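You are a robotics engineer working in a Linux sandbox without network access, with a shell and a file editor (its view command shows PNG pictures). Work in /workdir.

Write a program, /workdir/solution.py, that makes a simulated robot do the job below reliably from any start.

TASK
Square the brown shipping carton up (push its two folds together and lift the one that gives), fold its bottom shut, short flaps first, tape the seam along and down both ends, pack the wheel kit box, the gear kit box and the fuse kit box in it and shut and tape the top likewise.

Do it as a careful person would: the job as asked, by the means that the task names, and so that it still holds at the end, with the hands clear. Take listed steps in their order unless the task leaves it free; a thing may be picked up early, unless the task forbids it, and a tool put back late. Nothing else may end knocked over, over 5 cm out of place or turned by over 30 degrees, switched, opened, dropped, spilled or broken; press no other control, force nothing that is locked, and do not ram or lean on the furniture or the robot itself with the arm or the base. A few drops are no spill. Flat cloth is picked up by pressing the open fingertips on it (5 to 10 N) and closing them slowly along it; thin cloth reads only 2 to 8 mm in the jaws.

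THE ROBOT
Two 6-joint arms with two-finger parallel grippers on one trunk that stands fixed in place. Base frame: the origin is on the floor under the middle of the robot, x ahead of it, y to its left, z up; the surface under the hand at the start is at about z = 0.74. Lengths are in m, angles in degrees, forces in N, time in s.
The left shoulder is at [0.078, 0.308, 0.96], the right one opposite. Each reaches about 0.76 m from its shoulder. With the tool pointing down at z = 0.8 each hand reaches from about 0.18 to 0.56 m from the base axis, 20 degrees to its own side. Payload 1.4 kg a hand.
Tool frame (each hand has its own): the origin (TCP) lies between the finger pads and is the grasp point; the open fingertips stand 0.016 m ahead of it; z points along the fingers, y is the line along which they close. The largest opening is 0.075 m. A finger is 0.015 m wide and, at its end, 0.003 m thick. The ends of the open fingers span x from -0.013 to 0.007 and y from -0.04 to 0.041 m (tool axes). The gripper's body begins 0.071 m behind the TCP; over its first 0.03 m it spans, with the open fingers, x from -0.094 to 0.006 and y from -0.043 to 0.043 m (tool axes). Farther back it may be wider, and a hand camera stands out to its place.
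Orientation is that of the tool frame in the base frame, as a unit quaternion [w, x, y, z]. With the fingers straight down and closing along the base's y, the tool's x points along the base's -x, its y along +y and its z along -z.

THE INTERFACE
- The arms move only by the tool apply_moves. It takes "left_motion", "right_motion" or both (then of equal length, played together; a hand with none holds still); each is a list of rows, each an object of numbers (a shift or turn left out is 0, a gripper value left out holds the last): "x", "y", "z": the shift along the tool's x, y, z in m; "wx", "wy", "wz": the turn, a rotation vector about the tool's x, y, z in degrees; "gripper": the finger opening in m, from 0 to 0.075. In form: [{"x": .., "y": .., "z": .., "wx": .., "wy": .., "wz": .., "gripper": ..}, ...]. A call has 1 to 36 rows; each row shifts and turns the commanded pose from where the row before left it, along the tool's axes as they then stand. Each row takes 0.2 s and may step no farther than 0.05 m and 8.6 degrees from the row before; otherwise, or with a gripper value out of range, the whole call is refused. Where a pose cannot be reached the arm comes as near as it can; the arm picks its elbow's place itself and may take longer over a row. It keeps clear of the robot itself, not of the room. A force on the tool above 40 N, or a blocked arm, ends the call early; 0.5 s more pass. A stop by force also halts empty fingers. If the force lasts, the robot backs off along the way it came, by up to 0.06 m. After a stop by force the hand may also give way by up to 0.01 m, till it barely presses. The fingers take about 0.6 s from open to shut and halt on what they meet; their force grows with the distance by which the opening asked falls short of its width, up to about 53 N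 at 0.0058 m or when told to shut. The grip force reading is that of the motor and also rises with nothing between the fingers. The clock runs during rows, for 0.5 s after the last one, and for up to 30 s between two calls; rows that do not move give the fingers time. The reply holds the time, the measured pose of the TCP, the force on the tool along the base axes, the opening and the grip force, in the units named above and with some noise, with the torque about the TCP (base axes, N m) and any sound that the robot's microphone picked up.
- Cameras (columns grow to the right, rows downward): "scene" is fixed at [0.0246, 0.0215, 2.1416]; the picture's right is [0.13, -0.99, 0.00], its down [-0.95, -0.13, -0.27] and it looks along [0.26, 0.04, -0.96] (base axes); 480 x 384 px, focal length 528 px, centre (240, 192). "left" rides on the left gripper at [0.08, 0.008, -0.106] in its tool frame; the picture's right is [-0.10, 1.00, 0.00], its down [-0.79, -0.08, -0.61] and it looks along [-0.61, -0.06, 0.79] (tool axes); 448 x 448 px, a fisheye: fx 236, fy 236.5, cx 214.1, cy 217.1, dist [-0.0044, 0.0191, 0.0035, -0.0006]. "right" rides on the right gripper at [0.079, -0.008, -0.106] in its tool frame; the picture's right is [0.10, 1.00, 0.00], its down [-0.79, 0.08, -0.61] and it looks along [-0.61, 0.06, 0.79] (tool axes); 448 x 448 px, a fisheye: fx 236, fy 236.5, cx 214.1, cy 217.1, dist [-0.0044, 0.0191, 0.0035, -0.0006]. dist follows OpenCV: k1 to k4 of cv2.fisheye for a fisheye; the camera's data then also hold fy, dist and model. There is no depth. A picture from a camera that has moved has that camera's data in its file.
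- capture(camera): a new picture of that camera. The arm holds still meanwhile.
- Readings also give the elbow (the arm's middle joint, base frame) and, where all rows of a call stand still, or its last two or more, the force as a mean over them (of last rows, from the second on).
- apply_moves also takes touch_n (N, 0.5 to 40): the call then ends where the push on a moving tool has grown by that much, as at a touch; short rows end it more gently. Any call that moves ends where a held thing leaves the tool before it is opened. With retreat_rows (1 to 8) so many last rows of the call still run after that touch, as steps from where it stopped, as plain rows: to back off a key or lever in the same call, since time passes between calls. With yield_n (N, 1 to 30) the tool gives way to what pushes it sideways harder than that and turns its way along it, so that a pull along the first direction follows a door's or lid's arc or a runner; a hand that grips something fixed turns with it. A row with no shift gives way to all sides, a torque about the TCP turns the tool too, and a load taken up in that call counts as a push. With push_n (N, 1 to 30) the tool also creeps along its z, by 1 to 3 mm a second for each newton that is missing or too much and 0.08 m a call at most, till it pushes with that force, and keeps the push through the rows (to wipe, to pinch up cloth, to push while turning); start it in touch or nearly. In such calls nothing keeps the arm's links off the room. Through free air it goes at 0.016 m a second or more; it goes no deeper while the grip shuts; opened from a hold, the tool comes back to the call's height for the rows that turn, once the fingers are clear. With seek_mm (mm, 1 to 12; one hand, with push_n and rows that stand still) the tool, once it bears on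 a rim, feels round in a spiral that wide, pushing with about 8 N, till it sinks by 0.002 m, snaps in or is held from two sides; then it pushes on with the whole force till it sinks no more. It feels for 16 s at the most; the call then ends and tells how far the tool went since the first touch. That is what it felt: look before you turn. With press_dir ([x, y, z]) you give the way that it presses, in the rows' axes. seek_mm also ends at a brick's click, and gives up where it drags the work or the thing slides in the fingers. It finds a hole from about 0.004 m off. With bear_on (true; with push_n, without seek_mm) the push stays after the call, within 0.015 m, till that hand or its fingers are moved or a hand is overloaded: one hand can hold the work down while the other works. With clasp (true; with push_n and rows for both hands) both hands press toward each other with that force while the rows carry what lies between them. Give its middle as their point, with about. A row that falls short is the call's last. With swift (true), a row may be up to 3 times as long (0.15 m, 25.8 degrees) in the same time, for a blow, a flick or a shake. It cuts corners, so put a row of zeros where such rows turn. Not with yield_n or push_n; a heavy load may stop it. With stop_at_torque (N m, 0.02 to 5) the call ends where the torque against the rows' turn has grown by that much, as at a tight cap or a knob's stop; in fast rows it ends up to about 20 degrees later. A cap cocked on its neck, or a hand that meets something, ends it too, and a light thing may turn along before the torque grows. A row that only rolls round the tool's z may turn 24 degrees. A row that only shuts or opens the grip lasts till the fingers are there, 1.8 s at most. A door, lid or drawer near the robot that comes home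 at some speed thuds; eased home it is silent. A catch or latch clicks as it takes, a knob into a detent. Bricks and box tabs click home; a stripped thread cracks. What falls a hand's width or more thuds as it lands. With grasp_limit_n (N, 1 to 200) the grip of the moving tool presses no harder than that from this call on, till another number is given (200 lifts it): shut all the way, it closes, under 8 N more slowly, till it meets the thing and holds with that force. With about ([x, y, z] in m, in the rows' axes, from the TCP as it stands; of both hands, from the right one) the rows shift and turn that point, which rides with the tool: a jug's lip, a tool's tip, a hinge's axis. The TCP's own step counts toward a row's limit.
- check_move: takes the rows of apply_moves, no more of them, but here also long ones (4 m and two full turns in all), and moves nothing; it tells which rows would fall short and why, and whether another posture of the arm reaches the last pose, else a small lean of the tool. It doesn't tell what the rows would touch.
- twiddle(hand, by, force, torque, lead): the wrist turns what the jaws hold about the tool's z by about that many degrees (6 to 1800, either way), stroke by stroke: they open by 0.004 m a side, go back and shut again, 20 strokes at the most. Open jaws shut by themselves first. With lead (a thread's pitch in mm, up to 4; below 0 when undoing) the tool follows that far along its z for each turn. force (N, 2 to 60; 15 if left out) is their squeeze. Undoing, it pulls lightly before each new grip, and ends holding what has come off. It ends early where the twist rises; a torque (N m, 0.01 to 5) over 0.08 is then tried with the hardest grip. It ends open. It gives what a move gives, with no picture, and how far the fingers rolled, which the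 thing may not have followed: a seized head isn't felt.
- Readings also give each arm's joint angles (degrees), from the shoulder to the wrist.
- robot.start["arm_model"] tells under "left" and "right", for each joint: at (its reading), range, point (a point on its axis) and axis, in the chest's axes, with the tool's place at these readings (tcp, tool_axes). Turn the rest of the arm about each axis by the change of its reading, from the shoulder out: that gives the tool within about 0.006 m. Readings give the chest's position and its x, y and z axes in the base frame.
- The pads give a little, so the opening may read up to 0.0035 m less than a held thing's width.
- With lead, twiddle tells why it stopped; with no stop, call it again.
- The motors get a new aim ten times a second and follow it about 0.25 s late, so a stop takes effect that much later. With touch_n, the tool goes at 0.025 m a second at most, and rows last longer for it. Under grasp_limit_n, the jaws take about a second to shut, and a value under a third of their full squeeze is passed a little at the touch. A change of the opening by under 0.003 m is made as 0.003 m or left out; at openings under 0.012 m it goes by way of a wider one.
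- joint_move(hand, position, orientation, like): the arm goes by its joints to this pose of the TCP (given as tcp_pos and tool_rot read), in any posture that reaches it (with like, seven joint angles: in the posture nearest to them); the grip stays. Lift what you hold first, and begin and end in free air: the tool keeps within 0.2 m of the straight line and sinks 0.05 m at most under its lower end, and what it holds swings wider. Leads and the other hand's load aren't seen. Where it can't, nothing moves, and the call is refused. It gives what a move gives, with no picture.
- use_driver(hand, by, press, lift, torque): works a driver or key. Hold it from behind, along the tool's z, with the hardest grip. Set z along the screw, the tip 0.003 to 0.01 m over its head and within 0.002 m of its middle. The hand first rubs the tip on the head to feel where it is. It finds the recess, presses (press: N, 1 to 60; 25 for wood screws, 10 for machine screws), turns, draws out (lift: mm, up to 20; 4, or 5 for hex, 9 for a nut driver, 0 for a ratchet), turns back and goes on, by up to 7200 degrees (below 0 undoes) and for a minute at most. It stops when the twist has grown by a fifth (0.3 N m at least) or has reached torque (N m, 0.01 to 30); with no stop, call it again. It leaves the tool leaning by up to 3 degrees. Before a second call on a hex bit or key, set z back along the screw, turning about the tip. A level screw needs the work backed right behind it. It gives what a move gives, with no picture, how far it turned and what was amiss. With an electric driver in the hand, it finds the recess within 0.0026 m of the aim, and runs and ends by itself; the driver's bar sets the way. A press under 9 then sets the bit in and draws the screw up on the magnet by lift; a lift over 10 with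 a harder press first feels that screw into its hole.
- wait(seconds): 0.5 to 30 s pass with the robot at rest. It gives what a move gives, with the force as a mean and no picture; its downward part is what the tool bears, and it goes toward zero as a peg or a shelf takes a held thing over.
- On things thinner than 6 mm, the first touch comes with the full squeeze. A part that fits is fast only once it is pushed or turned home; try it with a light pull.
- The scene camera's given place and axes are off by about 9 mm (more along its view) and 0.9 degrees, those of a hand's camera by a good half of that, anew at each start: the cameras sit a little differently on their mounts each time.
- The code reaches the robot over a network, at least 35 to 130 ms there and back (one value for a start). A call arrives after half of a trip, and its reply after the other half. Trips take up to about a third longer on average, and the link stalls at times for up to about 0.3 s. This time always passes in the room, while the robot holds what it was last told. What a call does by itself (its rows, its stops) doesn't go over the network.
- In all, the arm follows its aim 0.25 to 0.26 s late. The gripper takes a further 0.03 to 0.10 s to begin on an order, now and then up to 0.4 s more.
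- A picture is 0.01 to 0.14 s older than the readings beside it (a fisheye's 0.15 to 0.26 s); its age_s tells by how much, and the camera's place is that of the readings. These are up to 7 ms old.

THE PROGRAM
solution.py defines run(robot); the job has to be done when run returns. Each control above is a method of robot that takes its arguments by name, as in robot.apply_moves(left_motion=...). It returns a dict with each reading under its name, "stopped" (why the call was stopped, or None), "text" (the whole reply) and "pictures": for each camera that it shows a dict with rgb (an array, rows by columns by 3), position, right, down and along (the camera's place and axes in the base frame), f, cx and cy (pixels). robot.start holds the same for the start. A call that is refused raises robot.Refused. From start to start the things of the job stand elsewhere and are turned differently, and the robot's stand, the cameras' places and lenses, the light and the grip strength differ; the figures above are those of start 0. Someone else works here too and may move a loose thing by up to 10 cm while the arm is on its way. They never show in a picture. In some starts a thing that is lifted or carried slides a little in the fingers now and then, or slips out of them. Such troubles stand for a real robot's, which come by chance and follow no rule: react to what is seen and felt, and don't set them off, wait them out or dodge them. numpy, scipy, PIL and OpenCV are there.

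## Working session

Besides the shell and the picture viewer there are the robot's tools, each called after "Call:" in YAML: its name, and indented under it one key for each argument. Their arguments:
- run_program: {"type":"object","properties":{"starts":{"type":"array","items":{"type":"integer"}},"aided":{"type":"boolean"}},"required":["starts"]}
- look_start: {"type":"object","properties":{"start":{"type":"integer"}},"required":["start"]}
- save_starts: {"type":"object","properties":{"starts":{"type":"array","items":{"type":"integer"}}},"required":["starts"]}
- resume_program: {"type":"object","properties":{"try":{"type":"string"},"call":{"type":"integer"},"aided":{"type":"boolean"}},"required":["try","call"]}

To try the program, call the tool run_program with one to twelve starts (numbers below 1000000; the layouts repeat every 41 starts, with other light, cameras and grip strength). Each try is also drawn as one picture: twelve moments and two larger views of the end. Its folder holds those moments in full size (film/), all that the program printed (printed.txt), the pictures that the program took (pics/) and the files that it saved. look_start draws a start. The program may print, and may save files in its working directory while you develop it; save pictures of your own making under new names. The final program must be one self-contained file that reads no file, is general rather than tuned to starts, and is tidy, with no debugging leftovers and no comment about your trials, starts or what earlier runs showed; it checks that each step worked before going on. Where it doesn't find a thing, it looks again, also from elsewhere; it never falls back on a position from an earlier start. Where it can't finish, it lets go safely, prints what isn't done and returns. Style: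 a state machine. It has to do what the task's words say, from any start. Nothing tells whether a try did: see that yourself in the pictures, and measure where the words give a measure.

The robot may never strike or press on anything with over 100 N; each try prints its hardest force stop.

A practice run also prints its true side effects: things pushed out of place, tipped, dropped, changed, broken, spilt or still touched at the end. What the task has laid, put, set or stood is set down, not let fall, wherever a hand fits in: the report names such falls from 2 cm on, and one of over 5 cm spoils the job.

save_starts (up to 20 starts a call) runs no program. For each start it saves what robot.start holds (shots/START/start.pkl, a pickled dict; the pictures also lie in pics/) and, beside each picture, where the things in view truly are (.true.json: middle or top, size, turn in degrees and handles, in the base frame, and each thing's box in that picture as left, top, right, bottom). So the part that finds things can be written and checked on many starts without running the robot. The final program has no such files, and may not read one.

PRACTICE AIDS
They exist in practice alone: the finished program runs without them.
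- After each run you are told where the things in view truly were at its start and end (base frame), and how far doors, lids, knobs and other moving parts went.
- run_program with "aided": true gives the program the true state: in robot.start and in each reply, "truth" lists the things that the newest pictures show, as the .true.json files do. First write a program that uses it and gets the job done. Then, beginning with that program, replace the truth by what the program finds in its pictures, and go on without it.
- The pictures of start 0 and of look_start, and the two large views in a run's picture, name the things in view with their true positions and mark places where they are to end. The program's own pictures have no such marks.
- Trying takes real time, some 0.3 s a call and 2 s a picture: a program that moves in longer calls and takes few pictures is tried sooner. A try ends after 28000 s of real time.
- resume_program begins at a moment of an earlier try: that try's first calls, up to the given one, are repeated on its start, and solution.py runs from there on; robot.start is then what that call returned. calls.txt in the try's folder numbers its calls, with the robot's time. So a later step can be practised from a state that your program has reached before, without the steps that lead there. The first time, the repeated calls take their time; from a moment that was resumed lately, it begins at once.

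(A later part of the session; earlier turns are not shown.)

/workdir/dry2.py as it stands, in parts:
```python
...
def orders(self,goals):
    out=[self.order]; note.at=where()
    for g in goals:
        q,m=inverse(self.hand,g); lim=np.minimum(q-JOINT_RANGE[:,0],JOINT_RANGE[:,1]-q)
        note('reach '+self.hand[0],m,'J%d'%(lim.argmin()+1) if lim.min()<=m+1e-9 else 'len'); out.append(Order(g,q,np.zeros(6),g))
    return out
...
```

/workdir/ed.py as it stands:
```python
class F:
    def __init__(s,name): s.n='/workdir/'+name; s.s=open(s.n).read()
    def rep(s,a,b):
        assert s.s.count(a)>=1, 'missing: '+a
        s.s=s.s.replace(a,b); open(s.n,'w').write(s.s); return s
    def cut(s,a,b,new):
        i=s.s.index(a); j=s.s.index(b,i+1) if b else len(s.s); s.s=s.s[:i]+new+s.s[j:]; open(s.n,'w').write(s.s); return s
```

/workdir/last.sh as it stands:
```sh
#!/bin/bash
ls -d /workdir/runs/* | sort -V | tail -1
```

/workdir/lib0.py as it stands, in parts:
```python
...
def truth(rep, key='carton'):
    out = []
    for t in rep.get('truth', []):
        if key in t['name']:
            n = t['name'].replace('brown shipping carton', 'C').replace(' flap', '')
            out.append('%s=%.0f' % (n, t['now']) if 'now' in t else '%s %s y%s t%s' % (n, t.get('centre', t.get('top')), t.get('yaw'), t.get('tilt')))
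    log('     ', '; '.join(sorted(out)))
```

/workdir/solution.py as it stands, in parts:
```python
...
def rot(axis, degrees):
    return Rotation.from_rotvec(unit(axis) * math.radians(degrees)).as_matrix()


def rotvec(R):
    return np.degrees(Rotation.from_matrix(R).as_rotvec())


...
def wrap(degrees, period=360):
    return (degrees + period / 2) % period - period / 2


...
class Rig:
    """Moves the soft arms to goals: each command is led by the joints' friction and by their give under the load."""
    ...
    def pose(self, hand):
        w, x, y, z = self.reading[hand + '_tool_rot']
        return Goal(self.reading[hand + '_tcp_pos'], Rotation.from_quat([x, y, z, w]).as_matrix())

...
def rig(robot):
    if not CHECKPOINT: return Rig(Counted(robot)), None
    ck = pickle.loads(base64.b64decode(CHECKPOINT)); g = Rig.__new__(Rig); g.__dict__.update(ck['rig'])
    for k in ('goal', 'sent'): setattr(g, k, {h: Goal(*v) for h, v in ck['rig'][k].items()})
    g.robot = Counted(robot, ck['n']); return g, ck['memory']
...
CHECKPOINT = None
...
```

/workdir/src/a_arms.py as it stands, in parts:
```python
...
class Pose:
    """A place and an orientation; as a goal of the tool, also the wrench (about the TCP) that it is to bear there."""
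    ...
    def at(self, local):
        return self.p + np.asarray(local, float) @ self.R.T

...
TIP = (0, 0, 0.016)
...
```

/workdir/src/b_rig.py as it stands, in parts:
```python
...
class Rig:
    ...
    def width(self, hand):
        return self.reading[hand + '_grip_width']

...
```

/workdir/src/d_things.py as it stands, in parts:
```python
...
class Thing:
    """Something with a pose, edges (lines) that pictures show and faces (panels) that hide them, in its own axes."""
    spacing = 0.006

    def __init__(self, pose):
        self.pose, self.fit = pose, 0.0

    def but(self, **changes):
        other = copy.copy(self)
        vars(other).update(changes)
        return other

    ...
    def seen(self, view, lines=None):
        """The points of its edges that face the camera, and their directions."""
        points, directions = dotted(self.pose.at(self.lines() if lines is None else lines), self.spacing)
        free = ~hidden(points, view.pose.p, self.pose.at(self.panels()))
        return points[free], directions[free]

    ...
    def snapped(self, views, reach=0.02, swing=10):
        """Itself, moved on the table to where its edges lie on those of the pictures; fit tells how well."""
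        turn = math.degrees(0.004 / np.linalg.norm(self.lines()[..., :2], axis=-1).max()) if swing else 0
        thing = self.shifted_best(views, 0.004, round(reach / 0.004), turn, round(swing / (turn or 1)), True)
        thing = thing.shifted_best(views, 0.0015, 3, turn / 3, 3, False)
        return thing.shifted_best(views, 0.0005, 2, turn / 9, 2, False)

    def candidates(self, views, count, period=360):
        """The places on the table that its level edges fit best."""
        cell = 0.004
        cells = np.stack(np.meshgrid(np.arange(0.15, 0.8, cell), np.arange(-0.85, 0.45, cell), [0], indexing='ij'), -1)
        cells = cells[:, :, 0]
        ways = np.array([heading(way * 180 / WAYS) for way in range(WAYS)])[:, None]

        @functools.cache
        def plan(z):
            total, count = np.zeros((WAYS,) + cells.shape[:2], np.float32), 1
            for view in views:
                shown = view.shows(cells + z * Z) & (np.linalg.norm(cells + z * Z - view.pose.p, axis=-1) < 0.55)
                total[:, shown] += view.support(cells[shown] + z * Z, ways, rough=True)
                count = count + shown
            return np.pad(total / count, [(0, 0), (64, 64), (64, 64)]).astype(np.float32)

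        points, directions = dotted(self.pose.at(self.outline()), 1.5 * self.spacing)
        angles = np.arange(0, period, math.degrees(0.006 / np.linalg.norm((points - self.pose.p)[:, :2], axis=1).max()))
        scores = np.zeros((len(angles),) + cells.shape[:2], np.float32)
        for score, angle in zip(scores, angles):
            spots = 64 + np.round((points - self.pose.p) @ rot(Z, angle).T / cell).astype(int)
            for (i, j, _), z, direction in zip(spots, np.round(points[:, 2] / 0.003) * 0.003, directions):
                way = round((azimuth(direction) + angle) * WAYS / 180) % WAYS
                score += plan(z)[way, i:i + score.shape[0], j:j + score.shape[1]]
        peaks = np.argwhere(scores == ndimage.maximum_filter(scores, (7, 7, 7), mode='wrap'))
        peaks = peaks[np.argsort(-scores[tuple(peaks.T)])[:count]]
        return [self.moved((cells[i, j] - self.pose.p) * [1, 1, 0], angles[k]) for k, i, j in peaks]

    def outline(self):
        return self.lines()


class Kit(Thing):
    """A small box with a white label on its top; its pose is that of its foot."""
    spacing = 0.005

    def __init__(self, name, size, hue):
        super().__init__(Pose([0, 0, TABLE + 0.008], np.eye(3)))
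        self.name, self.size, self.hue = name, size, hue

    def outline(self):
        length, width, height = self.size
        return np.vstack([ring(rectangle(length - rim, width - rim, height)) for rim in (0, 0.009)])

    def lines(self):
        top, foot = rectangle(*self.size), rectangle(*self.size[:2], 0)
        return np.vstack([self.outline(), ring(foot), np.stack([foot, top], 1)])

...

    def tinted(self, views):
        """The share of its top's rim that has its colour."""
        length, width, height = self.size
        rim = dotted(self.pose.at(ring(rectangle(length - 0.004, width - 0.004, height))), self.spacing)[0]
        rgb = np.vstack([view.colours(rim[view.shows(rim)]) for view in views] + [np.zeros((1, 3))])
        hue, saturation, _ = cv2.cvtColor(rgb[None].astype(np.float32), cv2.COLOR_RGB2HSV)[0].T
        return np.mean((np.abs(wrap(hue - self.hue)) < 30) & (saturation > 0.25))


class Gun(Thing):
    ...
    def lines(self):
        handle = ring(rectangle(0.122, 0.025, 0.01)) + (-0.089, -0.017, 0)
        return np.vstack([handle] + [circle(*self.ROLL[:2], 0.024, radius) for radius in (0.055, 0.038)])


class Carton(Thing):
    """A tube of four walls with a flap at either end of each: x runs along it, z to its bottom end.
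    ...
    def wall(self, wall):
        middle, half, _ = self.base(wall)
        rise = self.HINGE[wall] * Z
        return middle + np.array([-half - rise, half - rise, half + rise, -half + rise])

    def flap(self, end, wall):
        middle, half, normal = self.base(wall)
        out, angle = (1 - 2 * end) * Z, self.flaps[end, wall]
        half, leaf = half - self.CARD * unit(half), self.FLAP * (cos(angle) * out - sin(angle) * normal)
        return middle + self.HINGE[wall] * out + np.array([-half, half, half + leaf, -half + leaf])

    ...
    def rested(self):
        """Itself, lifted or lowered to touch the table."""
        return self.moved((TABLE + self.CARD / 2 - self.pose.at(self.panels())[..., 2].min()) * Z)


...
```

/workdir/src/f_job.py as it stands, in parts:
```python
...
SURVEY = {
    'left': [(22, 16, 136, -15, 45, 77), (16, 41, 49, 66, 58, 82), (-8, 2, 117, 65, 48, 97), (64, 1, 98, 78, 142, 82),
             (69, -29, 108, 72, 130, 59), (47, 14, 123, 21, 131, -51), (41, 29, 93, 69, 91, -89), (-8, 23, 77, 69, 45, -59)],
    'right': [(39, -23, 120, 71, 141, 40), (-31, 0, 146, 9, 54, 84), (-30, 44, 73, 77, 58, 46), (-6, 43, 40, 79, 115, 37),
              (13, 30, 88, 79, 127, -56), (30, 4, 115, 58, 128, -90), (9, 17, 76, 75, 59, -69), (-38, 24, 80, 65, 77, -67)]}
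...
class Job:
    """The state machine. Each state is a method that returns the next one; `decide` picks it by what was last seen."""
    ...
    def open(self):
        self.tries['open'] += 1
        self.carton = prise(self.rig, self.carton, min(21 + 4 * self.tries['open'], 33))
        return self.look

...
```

```bash
cd /workdir && python3 - <<'E'
from ed import F
f=F('src/d_things.py')
f.rep("""    def outline(self):
        return self.lines()
""","""    def outline(self):
        return self.lines()

    def merit(self, views):
        return self.fit

    def found(self, views):
        return max((thing.snapped(views, 0.004, 3) for thing in self.candidates(views, 5)), key=lambda t: t.merit(views))

    def refined(self, views):
        return self.snapped(views, 0.024, 10)
""")
f.rep("""    def tinted(self, views):
        \"\"\"The share of its top's rim that has its colour.\"\"\"""","""    def merit(self, views):
        \"\"\"Its fit, weighed by the share of its top's rim that has its colour.\"\"\"""")
f.rep("return np.mean((np.abs(wrap(hue - self.hue)) < 30) & (saturation > 0.25))","return self.fit * (0.2 + np.mean((np.abs(wrap(hue - self.hue)) < 30) & (saturation > 0.25)))")
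f.rep("def candidates(self, views, count, period=360):","def candidates(self, views, count):").rep("np.arange(0, period,","np.arange(0, self.period,")
f.rep("""    spacing = 0.006
""","""    spacing, period = 0.006, 360
""").rep("""    spacing = 0.005
""","""    spacing, period = 0.005, 180
""")
f=F('src/f_job.py')
f.rep("(22, 16, 136, -15, 45, 77), (16, 41, 49, 66, 58, 82),","(16, 41, 49, 66, 58, 82), (22, 16, 136, -15, 45, 77),")
f.rep("(39, -23, 120, 71, 141, 40), (-31, 0, 146, 9, 54, 84),","(-31, 0, 146, 9, 54, 84), (39, -23, 120, 71, 141, 40),")
E
export OMP_NUM_THREADS=1; python3 dry2.py 28,14,2,6,39,19 'survey|look'
cat > dev2.py <<'E'

# ---------------------------------------------------------------- development only
import pickle, base64, time, traceback, sys, types
_LOG = []
def log(*a):
    if not _LOG: _LOG.append(open('log.txt', 'w'))
    print(*a, file=_LOG[0], flush=True)
def f3(v): return '[' + ' '.join('%.3f' % a for a in v) + ']'
def f0(v): return '[' + ' '.join('%.0f' % a for a in v) + ']'
D = types.SimpleNamespace(truth={}, job=None, looks=[], gauge=Pose([0, 0, -0.004], np.eye(3)), state='', true=None)
class Counted:
    def __init__(s, robot, n=0):
        s.robot, s.n, s.start, s.Refused = robot, n, robot.start, robot.Refused
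    def __getattr__(s, name):
        f = getattr(s.robot, name)
        def call(**k):
            s.n += 1
            r = f(**k)
            if name == 'capture': D.truth.update({t['name']: t for t in r.get('truth') or []})
            else:
                D.truth = {}
                extra = [l for l in r['text'].split('\n') if l and not l.startswith(('time', 'left_', 'right_', 'chest', 'left joints', 'right joints'))]
                if extra: log('   >> #%d' % s.n, extra)
            return r
        return call
def caller():
    f = sys._getframe(2)
    while f.f_code.co_name in ('move', 'send', '_send'): f = f.f_back
    return '%s:%d' % (f.f_code.co_name, f.f_lineno - f.f_code.co_firstlineno)
_send0 = Rig.send
def _send(g, orders, options):
    try: _send0(g, orders, options)
    finally:
        for h in orders:
            P, G = g.pose(h), orders[h][-1].goal
            log('  . #%d %s %s p%s e%s er%s F%s ff%s g%.0f' % (g.robot.n, caller(), h[0], f3(P.at(TIP)), f0((P.at(TIP) - G.at(TIP)) * 1000), f0(rotvec(P.R @ G.R.T)), f0(g.reading[h + '_force']), f0(G.wrench[:3]), 1000 * g.width(h)))
    if re.match(OPT.get('peek', '$'), caller()): peek(caller())
Rig.send = _send
NAMES = ('left', 'back', 'right', 'front')
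def true_carton(prior):
    T = {k.replace('brown shipping carton', '').strip(): t for k, t in D.truth.items() if 'carton' in k}
    c = prior.but(flaps=prior.flaps.copy()); known = np.zeros((2, 4), bool)
    for w, n in enumerate(NAMES):
        if n + ' wall' in T: c.spread = 180 - T[n + ' wall']['now'] if n == 'back' else T[n + ' wall']['now']
        for e, m in enumerate(('bottom', 'top')):
            if '%s %s flap' % (n, m) in T: c.flaps[e, w] = T['%s %s flap' % (n, m)]['now']; known[e, w] = True
    A, B = [], []
    for w, n in enumerate(NAMES):
        t = T.get('' if n == 'front' else n + ' wall')
        if t: A.append(c.wall(w).mean(0)); B.append(t['centre'])
        for e, m in enumerate(('bottom', 'top')):
            t = T.get('%s %s flap' % (n, m))
            if t: A += [c.flap(e, w).mean(0), c.flap(e, w)[:2].mean(0)]; B += [t['centre'], t['pivot']]
    if len(A) < 4: return None
    A, B = np.array(A), D.gauge.at(np.array(B)); R = Rotation.align_vectors(B - B.mean(0), A - A.mean(0))[0].as_matrix()
    return c.but(pose=Pose(B.mean(0) - R @ A.mean(0), R), known=known)
def true_thing(thing):
    if isinstance(thing, Carton): return true_carton(thing)
    t = D.truth.get('red tape gun' if isinstance(thing, Gun) else thing.name)
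    if not t: return None
    p = np.array(t['centre']) - (0 if isinstance(thing, Gun) else thing.size[2] / 2) * Z
    return thing.but(pose=D.gauge @ Pose(p, rot(Z, t['yaw'])), tilt=t['tilt'])
def tell(t):
    if t is None: return 'None'
    s = '%s y%.0f' % (f3(t.pose.p), t.yaw)
    if isinstance(t, Carton):
        tilt = math.degrees(math.acos(min(1, np.abs(t.pose.R[2]).max())))
        s += ' t%d%s sp%.0f %s%s' % (t.turns, '+%.0f' % tilt if tilt > 1.5 else '', t.spread, f0(t.flaps[0]), f0(t.flaps[1]))
    return s + (' tilt%d' % t.tilt if getattr(t, 'tilt', 0) else '')
def peek(tag):
    D.job.rig.robot.capture(camera='scene'); t = true_carton(D.true or D.job.carton); D.true = t or D.true
    log('   peek', tag, tell(t))
def pack_view(v):
    return dict(png=cv2.imencode('.png', v.rgb)[1].tobytes(), hand=v.hand, q=v.q, p=v.pose.p, R=v.pose.R, focal=v.focal, centre=v.centre, lens=v.lens)
def dump(t): return t and dict(vars(t), pose=(t.pose.p, t.pose.R), cls=type(t).__name__)
def watch(cls, name):
    plain = getattr(cls, name)
    def method(self, views, *a, **k):
        if getattr(D, 'busy', 0): return plain(self, views, *a, **k)
        D.busy = 1; t0 = time.time()
        try: seen = plain(self, views, *a, **k)
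        finally: D.busy = 0
        true = true_thing((D.true or self) if cls is Carton else self)
        if cls is Carton and true: D.true = true
        D.looks.append(dict(state=D.state, n=D.job.rig.robot.n, how=name, views=[pack_view(v) for v in views] if name != 'found' or cls is Carton else None, prior=dump(self), seen=dump(seen), true=dump(true)))
        log('  %s %s %s fit%.2f %.0fs' % (name, getattr(self, 'name', cls.__name__)[:6], tell(seen), seen.fit if seen else 0, time.time() - t0))
        if true and seen: log('     true    %s e%s %.1f' % (tell(true), f0(1000 * (seen.pose.p - true.pose.p)), wrap(seen.yaw - true.yaw, 180)))
        if true and name == 'refined' and cls.__name__ in OPT.get('truth', '') and (cls is not Carton or true.spread > 10):
            if cls is Carton:
                R = rot(Z, true.yaw - 90) @ rot(Y, 90 * true.turns) @ Carton().pose.R
                return true.but(pose=Pose(true.pose.p, R)).rested()
            return true
        return seen
    setattr(cls, name, method)
for _c in (Carton, Gun, Kit):
    for _n in ('found', 'refined'): watch(_c, _n)
_view0 = Rig.view
def _view(g, hand):
    v = _view0(g, hand)
    if D.state == 'survey': D.early = {**getattr(D, 'early', {}), **D.truth}; D.truth = dict(D.early)
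    return v
Rig.view = _view
def gauge(job):
    P = [(t.pose.p, s.pose.p) for s in job.kits + [job.carton] * 3 for t in [true_thing(s)] if t and np.linalg.norm(t.pose.p - s.pose.p) < 0.04]
    if len(P) < 4: return
    A, B = (np.array(P)[:, k, :2] @ [1, 1j] for k in (0, 1)); w = np.angle(np.vdot(A - A.mean(), B - B.mean())); t = B.mean() - np.exp(1j * w) * A.mean()
    D.gauge = Pose([t.real, t.imag, -0.004], rot(Z, math.degrees(w))); log('  gauge %s %.1f' % (f3(D.gauge.p), math.degrees(w)))
def freeze(o):
    if isinstance(o, Pose): return ('#P', o.p, o.R, o.wrench)
    if isinstance(o, Order): return ('#O', [freeze(x) for x in o])
    if isinstance(o, (Thing, Arm, Rig, Job)): return ('#C', type(o).__name__, {k: freeze(v) for k, v in vars(o).items() if k not in ('robot', 'views')})
    if type(o) is dict: return {k: freeze(v) for k, v in o.items() if k not in ('pictures', 'truth')}
    if type(o) is list: return [freeze(x) for x in o]
    return o
def thaw(o):
    if type(o) is tuple and o and type(o[0]) is str:
        if o[0] == '#P': return Pose(*o[1:])
        if o[0] == '#O': return Order(*thaw(o[1]))
        if o[0] == '#C':
            c = globals()[o[1]]; x = c.__new__(c); vars(x).update(thaw(o[2])); return x
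    if type(o) is dict: return {k: thaw(v) for k, v in o.items()}
    if type(o) is list: return [thaw(x) for x in o]
    return o
def traced(name, f):
    @functools.wraps(f)
    def state(job):
        D.state = name; n = job.rig.robot.n
        if name not in ('look', 'decide'): log('== %s #%d t%.0f' % (name, n, job.rig.reading['time']))
        if name == 'decide' or name == 'look':
            pickle.dump(dict(job=freeze(job), n=n, state=name, gauge=freeze(D.gauge), true=freeze(D.true)), open('ck_%d.pkl' % n, 'wb'))
        if eval(OPT.get('stop', '0'), globals(), dict(job=job, state=name)): return None
        out = f(job)
        if name == 'survey': gauge(job)
        return out
    return state
def run(robot):
    if CHECKPOINT:
        ck = pickle.loads(base64.b64decode(CHECKPOINT)); job = Job.__new__(Job); vars(job).update(vars(Job(robot))); vars(job).update(vars(thaw(ck['job'])))
        job.rig.robot = Counted(robot, ck['n']); D.gauge, D.true = thaw(ck['gauge']), thaw(ck['true']); Job.survey = lambda j: getattr(j, ck['state'])
    else: job = Job(Counted(robot))
    D.job = job
    for name in STATES:
        if hasattr(Job, name) and not (CHECKPOINT and name == 'survey'): setattr(Job, name, traced(name, getattr(Job, name)))
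    try: job.run()
    except Exception: log(traceback.format_exc()[-900:])
    log('== end #%d t%.0f' % (job.rig.robot.n, job.rig.reading['time']))
    pickle.dump(D.looks, open('looks.pkl', 'wb'))
STATES = 'survey look decide lay open square tumble pack fold_short fold_long tape finish recover give_up'.split()
E
cat > mk.sh <<'E'
#!/bin/bash
# mk.sh "dict(opts)" [ck.pkl] [patch.py]  -> dev solution.py
(cat src/?_*.py dev2.py; echo "OPT = ${1:-{\}}"; if [ -n "$2" ]; then echo "CHECKPOINT = '$(base64 -w0 $2)'"; else echo "CHECKPOINT = None"; fi; [ -n "$3" ] && cat $3) > solution.py
python3 -c "exec(open('solution.py').read())"; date
E
cat > sm.sh <<'E'
#!/bin/bash
# sm.sh [run prefix] [grep -v pattern] : short logs of the last run call
p=${1:-$(./last.sh | sed 's/.*runs.//;s/_.*//')}
for d in runs/${p}_*; do echo "#### $d"; grep -Ev "${2:-^  \. }" $d/log.txt | cut -c1-${3:-170}; done
E
chmod +x mk.sh sm.sh; ./mk.sh "dict(truth='Carton', stop='state==\"fold_short\" or job.rig.robot.n>150', peek='prise:1[2-4]|square:1[5-9]')"; grep -n "" src/e_skills.py | sed -n '66,102p'
```

```text
secs 703.8000000000035 748.8000000000039
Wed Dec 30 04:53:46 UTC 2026
66:def prise(rig, carton, push):
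67:    """Push the two folds together and lift the right one."""
68:    def hands(angle, force, gap=0.0):
69:        tip = ridge(angle) - (0, 0.005 + gap, np.interp(angle, [0, 8, 90], [0, 0.003, 0.02]))
70:        tool = down(0, 15, np.interp(angle, [8, 45, 100], [-3, 5, 20]))
71:        return carton.foot.key(left=block(35 + max(angle - 30, 0) / 5, force, gap),
72:                               right=touch(tip, tool, force=(0, -force, 3 if angle == 0 else -1.5)))
73:
74:    rig.move(raised(hands(0, 0, 0.012), 0.05), grip=SHUT, **TRAVEL)
75:    rig.move(raised(hands(0, 0, 0.012), 0.006), hands(0, 0, 0.012), hands(0, 6), hands(0, push), step=0.01, rest=2)
76:    rig.move(hands(8, push), hands(16, 0.8 * push), step=0.005)
77:    rig.move(hands(26, 10), hands(40, 6), *(hands(angle, 3.5) for angle in (55, 70, 85, 100)), step=0.012)
78:    rig.move(*(hands(angle, 0) for angle in (85, 70, 55, 40)), hands(30, 0, 0.02), step=0.02)
79:    rig.move(raised(hands(60, 0, 0.075), 0.04))
80:    return carton.opened(45)
81:
82:
83:def square(rig, carton, most, hold):
84:    """Straddle the upper right fold and bend the walls past square, since they spring back."""
85:    def fork(angle, effort=1.0):
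86:        lead = min(0.012, 0.025 * cos(angle) / sin(angle)) - 0.003
87:        tip = ridge(angle) + (0, lead, np.interp(angle, [70, 95], [-0.012, -0.02]))
88:        goal = touch(tip, down(0, 15, 25), (0, -0.03, 0.016),
89:                     -effort * np.interp(angle, [45, 70, 100, 135], [0, 2.5, 3.5, 2]) * Y)
90:        return goal.loaded(goal.at((0, 0.03, 0.016)), effort * np.interp(angle, [85, 105, 135], [0, 7, 6]) * Z)
91:
92:    foot, first = carton.foot, carton.spread
93:    away = foot.key(left=block(48, 0, 0.012), right=fork(first, 0).shifted(-0.025 * Y))
94:    rig.move(raised(away, 0.06), grip={'left': 0.0, 'right': 0.06}, **TRAVEL)
95:    rig.move(raised(away, 0.006), foot.key(left=block(48, 0, 0.012), right=fork(first, 0).shifted(-0.012 * Y)),
96:             *(foot.key(left=block(48, 3), right=fork(a)) for a in np.linspace(first, 105, 7)), step=0.012)
97:    rig.move(foot.key(left=block(48, 0, 0.04).free().shifted(0.03 * Z)),
98:             foot.key(left=block(35, 0, 0.14).free().shifted(0.16 * Z)))
99:    rig.move(*(foot.key(right=fork(a)) for a in np.linspace(110, most, 5)), step=0.01)
100:    rig.wait(hold)
101:    rig.move(*(foot.key(right=fork(a, k)) for a, k in zip(np.linspace(most, 85, 7), np.linspace(0.7, 0, 7))), step=0.012)
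102:    rig.move(foot.key(right=fork(85, 0).shifted((0, -0.03, 0.05))))
```

```bash
cd /workdir
./mk.sh "dict(truth='Carton', stop='state==\"fold_short\" or job.rig.robot.n>150', peek='prise:(9|10|11)\$|square:(12|16)\$')"
```

```text
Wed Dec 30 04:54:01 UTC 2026
```

Call:
run_program:
  starts: [32,2,6,28]
  aided: true

```text
start 32: the program ran to its end; ended at 149 s after 72 calls; force stops 0; side effects: none; picture: runs/045_start32/film.png
truly, at the start (base frame, m): brown shipping carton middle [0.425, -0.16, 0.742], turned -90.0 degrees; wheel kit box middle [0.425, 0.185, 0.765], turned -90.0 degrees; brown shipping carton inside top [0.38, -0.16, 0.818], turned -90.0 degrees; gear kit box middle [0.517, 0.185, 0.768], turned -90.0 degrees; fuse kit box middle [0.337, 0.185, 0.762], turned -90.0 degrees; oak board middle [0.35, 0.44, 0.865], turned -90.0 degrees; battery lead middle [0.444, 0.623, 0.854], turned -90.0 degrees; brown shipping carton back wall middle [0.425, -0.31, 0.751], turned to 178.0 degrees (shut 90.0, open 0.0); battery lead middle [0.48, 0.623, 0.854], turned -90.0 degrees; brown shipping carton back bottom flap middle [0.336, -0.31, 0.751], turned to 0.0 degrees (shut 90.0, open 0.0); sanding block middle [0.51, 0.4, 0.865], turned -90.0 degrees; brown shipping carton back top flap middle [0.514, -0.31, 0.751], turned to 0.0 degrees (shut 90.0, open 0.0); brown shipping carton front bottom flap middle [0.336, -0.16, 0.742], turned to 0.0 degrees (shut 90.0, open 0.0); brown shipping carton left wall middle [0.425, -0.125, 0.748], turned to 2.0 degrees (shut 90.0, open 0.0); brown shipping carton left bottom flap middle [0.34, -0.125, 0.748], turned to 0.0 degrees (shut 90.0, open 0.0); brown shipping carton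 front top flap middle [0.514, -0.16, 0.742], turned to 0.0 degrees (shut 90.0, open 0.0)
truly, at the end (base frame, m): brown shipping carton middle [0.311, -0.043, 0.866], turned -85.0 degrees; wheel kit box middle [0.425, 0.185, 0.765], turned -90.0 degrees; brown shipping carton inside top [0.387, -0.037, 0.911], turned -85.0 degrees; gear kit box middle [0.517, 0.185, 0.768], turned -90.0 degrees; fuse kit box middle [0.337, 0.185, 0.762], turned -90.0 degrees; brown shipping carton right bottom flap middle [0.396, -0.155, 0.951], turned to -0.0 degrees (shut 90.0, open 0.0); brown shipping carton left bottom flap middle [0.379, 0.068, 0.951], turned to 0.0 degrees (shut 90.0, open 0.0); brown shipping carton front bottom flap middle [0.311, -0.043, 0.955], turned to 0.0 degrees (shut 90.0, open 0.0); brown shipping carton right wall middle [0.396, -0.155, 0.866], turned to 85.2 degrees (shut 90.0, open 0.0); brown shipping carton left wall middle [0.379, 0.068, 0.866], turned to 85.2 degrees (shut 90.0, open 0.0); brown shipping carton back bottom flap middle [0.464, -0.043, 0.955], turned to 0.0 degrees (shut 90.0, open 0.0); brown shipping carton back wall middle [0.464, -0.043, 0.866], turned to 94.8 degrees (shut 90.0, open 0.0); brown shipping carton right top flap middle [0.396, -0.155, 0.782], turned to 0.0 degrees (shut 90.0, open 0.0); brown shipping carton left top flap middle [0.379, 0.068, 0.782], turned to -0.0 degrees (shut 90.0, open 0.0); brown shipping carton front top flap middle [0.311, -0.043, 0.778], turned to 0.7 degrees (shut 90.0, open 0.0); brown shipping carton back top flap middle [0.464, -0.043, 0.778], turned to 0.7 degrees (shut 90.0, open 0.0)
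truly, parts that move: brown shipping carton back wall turns from 90 (shut) to 0 (open) degrees: 178 at the start, 45 to 178 on the way, 94.8 at the end; brown shipping carton back bottom flap turns from 90 (shut) to 0 (open) degrees: 0 at the start, 0 to 0 on the way, 0 at the end; brown shipping carton back top flap turns from 90 (shut) to 0 (open) degrees: 0 at the start, 0 to 0.7 on the way, 0.7 at the end; brown shipping carton front bottom flap turns from 90 (shut) to 0 (open) degrees: 0 at the start, 0 to 0 on the way, 0 at the end; brown shipping carton left wall turns from 90 (shut) to 0 (open) degrees: 2 at the start, 2 to 135 on the way, 85.2 at the end; brown shipping carton left bottom flap turns from 90 (shut) to 0 (open) degrees: 0 at the start, 0 to 0 on the way, 0 at the end; brown shipping carton front top flap turns from 90 (shut) to 0 (open) degrees: 0 at the start, 0 to 0.7 on the way, 0.7 at the end; brown shipping carton left top flap turns from 90 (shut) to 0 (open) degrees: 0 at the start, 0 to 0 on the way, -0 at the end

start 2: the program ran to its end; ended at 131 s after 64 calls; force stops 0; side effects: none; picture: runs/045_start2/film.png
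truly, at the start (base frame, m): brown shipping carton middle [0.503, -0.281, 0.742], turned -78.0 degrees; wheel kit box middle [0.525, 0.085, 0.765], turned -90.0 degrees; brown shipping carton inside top [0.459, -0.291, 0.818], turned -78.0 degrees; gear kit box middle [0.617, 0.085, 0.768], turned -90.0 degrees; fuse kit box middle [0.437, 0.085, 0.762], turned -90.0 degrees; oak board middle [0.45, 0.34, 0.865], turned -90.0 degrees; brown shipping carton left bottom flap middle [0.412, -0.265, 0.748], turned to 0.0 degrees (shut 90.0, open 0.0); brown shipping carton front bottom flap middle [0.416, -0.3, 0.742], turned to 0.0 degrees (shut 90.0, open 0.0); brown shipping carton left wall middle [0.495, -0.247, 0.748], turned to 2.0 degrees (shut 90.0, open 0.0); battery lead middle [0.544, 0.523, 0.854], turned -90.0 degrees; brown shipping carton back bottom flap middle [0.448, -0.447, 0.751], turned to 0.0 degrees (shut 90.0, open 0.0); battery lead middle [0.58, 0.523, 0.854], turned -90.0 degrees; brown shipping carton left top flap middle [0.578, -0.229, 0.748], turned to 0.0 degrees (shut 90.0, open 0.0); sanding block middle [0.61, 0.3, 0.865], turned -90.0 degrees; brown shipping carton front top flap middle [0.589, -0.262, 0.742], turned to 0.0 degrees (shut 90.0, open 0.0); brown shipping carton back wall middle [0.535, -0.428, 0.751], turned to 178.0 degrees (shut 90.0, open 0.0)
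truly, at the end (base frame, m): brown shipping carton middle [0.479, -0.252, 0.742], turned -92.0 degrees; wheel kit box middle [0.525, 0.085, 0.765], turned -90.0 degrees; brown shipping carton inside top [0.434, -0.251, 0.818], turned -92.0 degrees; gear kit box middle [0.617, 0.085, 0.768], turned -90.0 degrees; fuse kit box middle [0.437, 0.085, 0.762], turned -90.0 degrees; brown shipping carton left wall middle [0.48, -0.194, 0.798], turned to 44.8 degrees (shut 90.0, open 0.0); brown shipping carton left top flap middle [0.565, -0.197, 0.798], turned to 0.0 degrees (shut 90.0, open 0.0); brown shipping carton back wall middle [0.475, -0.359, 0.851], turned to 135.2 degrees (shut 90.0, open 0.0); brown shipping carton left bottom flap middle [0.395, -0.192, 0.797], turned to 1.4 degrees (shut 90.0, open 0.0); brown shipping carton right wall middle [0.474, -0.417, 0.795], turned to 44.8 degrees (shut 90.0, open 0.0); brown shipping carton back bottom flap middle [0.387, -0.356, 0.851], turned to -0.4 degrees (shut 90.0, open 0.0); brown shipping carton right bottom flap middle [0.389, -0.414, 0.796], turned to 1.4 degrees (shut 90.0, open 0.0); brown shipping carton back top flap middle [0.564, -0.361, 0.851], turned to 0.0 degrees (shut 90.0, open 0.0); brown shipping carton front top flap middle [0.567, -0.255, 0.742], turned to 0.3 degrees (shut 90.0, open 0.0); brown shipping carton front bottom flap middle [0.39, -0.25, 0.742], turned to 0.0 degrees (shut 90.0, open 0.0); order board middle [0.525, 0.085, 0.744], turned -90.0 degrees
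truly, parts that move: brown shipping carton left bottom flap turns from 90 (shut) to 0 (open) degrees: 0 at the start, -0.3 to 2.4 on the way, 1.4 at the end; brown shipping carton front bottom flap turns from 90 (shut) to 0 (open) degrees: 0 at the start, 0 to 0 on the way, 0 at the end; brown shipping carton left wall turns from 90 (shut) to 0 (open) degrees: 2 at the start, 2 to 107.9 on the way, 44.8 at the end; brown shipping carton back bottom flap turns from 90 (shut) to 0 (open) degrees: 0 at the start, -0.4 to 1.1 on the way, -0.4 at the end; brown shipping carton left top flap turns from 90 (shut) to 0 (open) degrees: 0 at the start, 0 to 0 on the way, 0 at the end; brown shipping carton front top flap turns from 90 (shut) to 0 (open) degrees: 0 at the start, 0 to 0.3 on the way, 0.3 at the end; brown shipping carton back wall turns from 90 (shut) to 0 (open) degrees: 178 at the start, 72.1 to 178 on the way, 135.2 at the end; brown shipping carton back top flap turns from 90 (shut) to 0 (open) degrees: 0 at the start, 0 to 0 on the way, 0 at the end

start 6: the program ran to its end; ended at 74 s after 35 calls; force stops 1, the hardest at 40 N; side effects: order carton back is still touched; picture: runs/045_start6/film.png
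truly, at the start (base frame, m): brown shipping carton middle [0.35, -0.13, 0.742], turned -76.0 degrees; wheel kit box middle [0.375, 0.235, 0.765], turned -90.0 degrees; brown shipping carton inside top [0.306, -0.14, 0.818], turned -76.0 degrees; gear kit box middle [0.467, 0.235, 0.768], turned -90.0 degrees; fuse kit box middle [0.287, 0.235, 0.762], turned -90.0 degrees; brown shipping carton left bottom flap middle [0.259, -0.115, 0.748], turned to 0.0 degrees (shut 90.0, open 0.0); brown shipping carton left wall middle [0.342, -0.095, 0.748], turned to 2.0 degrees (shut 90.0, open 0.0); brown shipping carton front bottom flap middle [0.263, -0.15, 0.742], turned to 0.0 degrees (shut 90.0, open 0.0); order board middle [0.375, 0.235, 0.744], turned -90.0 degrees; brown shipping carton left top flap middle [0.424, -0.076, 0.748], turned to 0.0 degrees (shut 90.0, open 0.0); brown shipping carton front top flap middle [0.436, -0.109, 0.742], turned to 0.0 degrees (shut 90.0, open 0.0); brown shipping carton back wall middle [0.385, -0.275, 0.751], turned to 178.0 degrees (shut 90.0, open 0.0); brown shipping carton back bottom flap middle [0.298, -0.296, 0.751], turned to 0.0 degrees (shut 90.0, open 0.0); brown shipping carton back top flap middle [0.471, -0.255, 0.751], turned to 0.0 degrees (shut 90.0, open 0.0); sanding block middle [0.46, 0.45, 0.865], turned -90.0 degrees; oak board middle [0.3, 0.49, 0.865], turned -90.0 degrees
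truly, at the end (base frame, m): brown shipping carton middle [0.389, -0.1, 0.743], turned -92.0 degrees; wheel kit box middle [0.375, 0.235, 0.765], turned -90.0 degrees; brown shipping carton inside top [0.344, -0.099, 0.819], turned -92.0 degrees; gear kit box middle [0.467, 0.235, 0.768], turned -90.0 degrees; fuse kit box middle [0.287, 0.235, 0.762], turned -90.0 degrees; brown shipping carton left wall middle [0.39, -0.065, 0.749], turned to 2.0 degrees (shut 90.0, open 0.0); brown shipping carton right bottom flap middle [0.298, -0.282, 0.744], turned to -0.0 degrees (shut 90.0, open 0.0); brown shipping carton back wall middle [0.384, -0.25, 0.751], turned to 178.0 degrees (shut 90.0, open 0.0); brown shipping carton left bottom flap middle [0.305, -0.062, 0.749], turned to 0.0 degrees (shut 90.0, open 0.0); brown shipping carton left top flap middle [0.475, -0.068, 0.749], turned to 0.0 degrees (shut 90.0, open 0.0); brown shipping carton back bottom flap middle [0.295, -0.247, 0.751], turned to 0.0 degrees (shut 90.0, open 0.0); red tape gun middle [0.389, -0.488, 0.769], turned -1.0 degrees; brown shipping carton front bottom flap middle [0.3, -0.097, 0.743], turned to 0.0 degrees (shut 90.0, open 0.0); brown shipping carton back top flap middle [0.473, -0.253, 0.751], turned to 0.0 degrees (shut 90.0, open 0.0); brown shipping carton front top flap middle [0.478, -0.103, 0.743], turned to 0.0 degrees (shut 90.0, open 0.0); order board middle [0.375, 0.235, 0.744], turned -90.0 degrees
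truly, parts that move: brown shipping carton left bottom flap turns from 90 (shut) to 0 (open) degrees: 0 at the start, 0 to 0 on the way, 0 at the end; brown shipping carton left wall turns from 90 (shut) to 0 (open) degrees: 2 at the start, 2 to 2 on the way, 2 at the end; brown shipping carton front bottom flap turns from 90 (shut) to 0 (open) degrees: 0 at the start, 0 to 0 on the way, 0 at the end; brown shipping carton left top flap turns from 90 (shut) to 0 (open) degrees: 0 at the start, 0 to 0 on the way, 0 at the end; brown shipping carton front top flap turns from 90 (shut) to 0 (open) degrees: 0 at the start, 0 to 0 on the way, 0 at the end; brown shipping carton back wall turns from 90 (shut) to 0 (open) degrees: 178 at the start, 178 to 178 on the way, 178 at the end; brown shipping carton back bottom flap turns from 90 (shut) to 0 (open) degrees: 0 at the start, 0 to 0 on the way, 0 at the end; brown shipping carton back top flap turns from 90 (shut) to 0 (open) degrees: 0 at the start, 0 to 0 on the way, 0 at the end

start 28: the program ran to its end; ended at 199 s after 96 calls; force stops 0; side effects: none; picture: runs/045_start28/film.png
truly, at the start (base frame, m): wheel kit box middle [0.475, 0.085, 0.765], turned -90.0 degrees; brown shipping carton inside top [0.487, -0.28, 0.818], turned 85.0 degrees; gear kit box middle [0.567, 0.085, 0.768], turned -90.0 degrees; fuse kit box middle [0.387, 0.085, 0.762], turned -90.0 degrees; oak board middle [0.4, 0.34, 0.865], turned -90.0 degrees; battery lead middle [0.494, 0.523, 0.854], turned -90.0 degrees; brown shipping carton left top flap middle [0.355, -0.304, 0.748], turned to 0.0 degrees (shut 90.0, open 0.0); brown shipping carton front top flap middle [0.354, -0.269, 0.742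], turned to 0.0 degrees (shut 90.0, open 0.0); battery lead middle [0.53, 0.523, 0.854], turned -90.0 degrees; sanding block middle [0.56, 0.3, 0.865], turned -90.0 degrees; brown shipping carton back top flap middle [0.366, -0.12, 0.751], turned to 0.0 degrees (shut 90.0, open 0.0); brown shipping carton left wall middle [0.439, -0.311, 0.748], turned to 2.0 degrees (shut 90.0, open 0.0); brown shipping carton right top flap middle [0.373, -0.085, 0.744], turned to -0.0 degrees (shut 90.0, open 0.0); brown shipping carton back wall middle [0.454, -0.127, 0.751], turned to 178.0 degrees (shut 90.0, open 0.0); brown shipping carton right wall middle [0.457, -0.092, 0.744], turned to 2.0 degrees (shut 90.0, open 0.0); brown shipping carton left bottom flap middle [0.524, -0.318, 0.748], turned to 0.0 degrees (shut 90.0, open 0.0)
truly, at the end (base frame, m): brown shipping carton middle [0.283, -0.13, 0.866], turned -90.0 degrees; wheel kit box middle [0.475, 0.085, 0.765], turned -90.0 degrees; brown shipping carton inside top [0.36, -0.13, 0.911], turned -90.0 degrees; gear kit box middle [0.567, 0.085, 0.768], turned -90.0 degrees; fuse kit box middle [0.387, 0.085, 0.762], turned -90.0 degrees; brown shipping carton left bottom flap middle [0.36, -0.02, 0.951], turned to 0.2 degrees (shut 90.0, open 0.0); brown shipping carton right bottom flap middle [0.36, -0.244, 0.951], turned to 0.0 degrees (shut 90.0, open 0.0); brown shipping carton front bottom flap middle [0.283, -0.13, 0.955], turned to 0.0 degrees (shut 90.0, open 0.0); brown shipping carton left wall middle [0.36, -0.02, 0.866], turned to 88.4 degrees (shut 90.0, open 0.0); brown shipping carton right wall middle [0.36, -0.244, 0.866], turned to 88.4 degrees (shut 90.0, open 0.0); brown shipping carton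 back bottom flap middle [0.437, -0.134, 0.955], turned to 0.4 degrees (shut 90.0, open 0.0); brown shipping carton back wall middle [0.437, -0.134, 0.866], turned to 91.6 degrees (shut 90.0, open 0.0); brown shipping carton left top flap middle [0.36, -0.02, 0.782], turned to 0.2 degrees (shut 90.0, open 0.0); brown shipping carton right top flap middle [0.36, -0.244, 0.782], turned to -0.0 degrees (shut 90.0, open 0.0); brown shipping carton front top flap middle [0.283, -0.13, 0.778], turned to 0.4 degrees (shut 90.0, open 0.0); brown shipping carton back top flap middle [0.436, -0.134, 0.778], turned to 1.3 degrees (shut 90.0, open 0.0)
truly, parts that move: brown shipping carton left top flap turns from 90 (shut) to 0 (open) degrees: 0 at the start, 0 to 0.4 on the way, 0.2 at the end; brown shipping carton front top flap turns from 90 (shut) to 0 (open) degrees: 0 at the start, 0 to 0.4 on the way, 0.4 at the end; brown shipping carton back top flap turns from 90 (shut) to 0 (open) degrees: 0 at the start, 0 to 1.3 on the way, 1.3 at the end; brown shipping carton left wall turns from 90 (shut) to 0 (open) degrees: 2 at the start, 2 to 135 on the way, 88.4 at the end; brown shipping carton right top flap turns from 90 (shut) to 0 (open) degrees: -0 at the start, -0 to -0 on the way, -0 at the end; brown shipping carton back wall turns from 90 (shut) to 0 (open) degrees: 178 at the start, 45 to 178 on the way, 91.6 at the end; brown shipping carton right wall turns from 90 (shut) to 0 (open) degrees: 2 at the start, 2 to 135 on the way, 88.4 at the end; brown shipping carton left bottom flap turns from 90 (shut) to 0 (open) degrees: 0 at the start, 0 to 0.4 on the way, 0.2 at the end
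```

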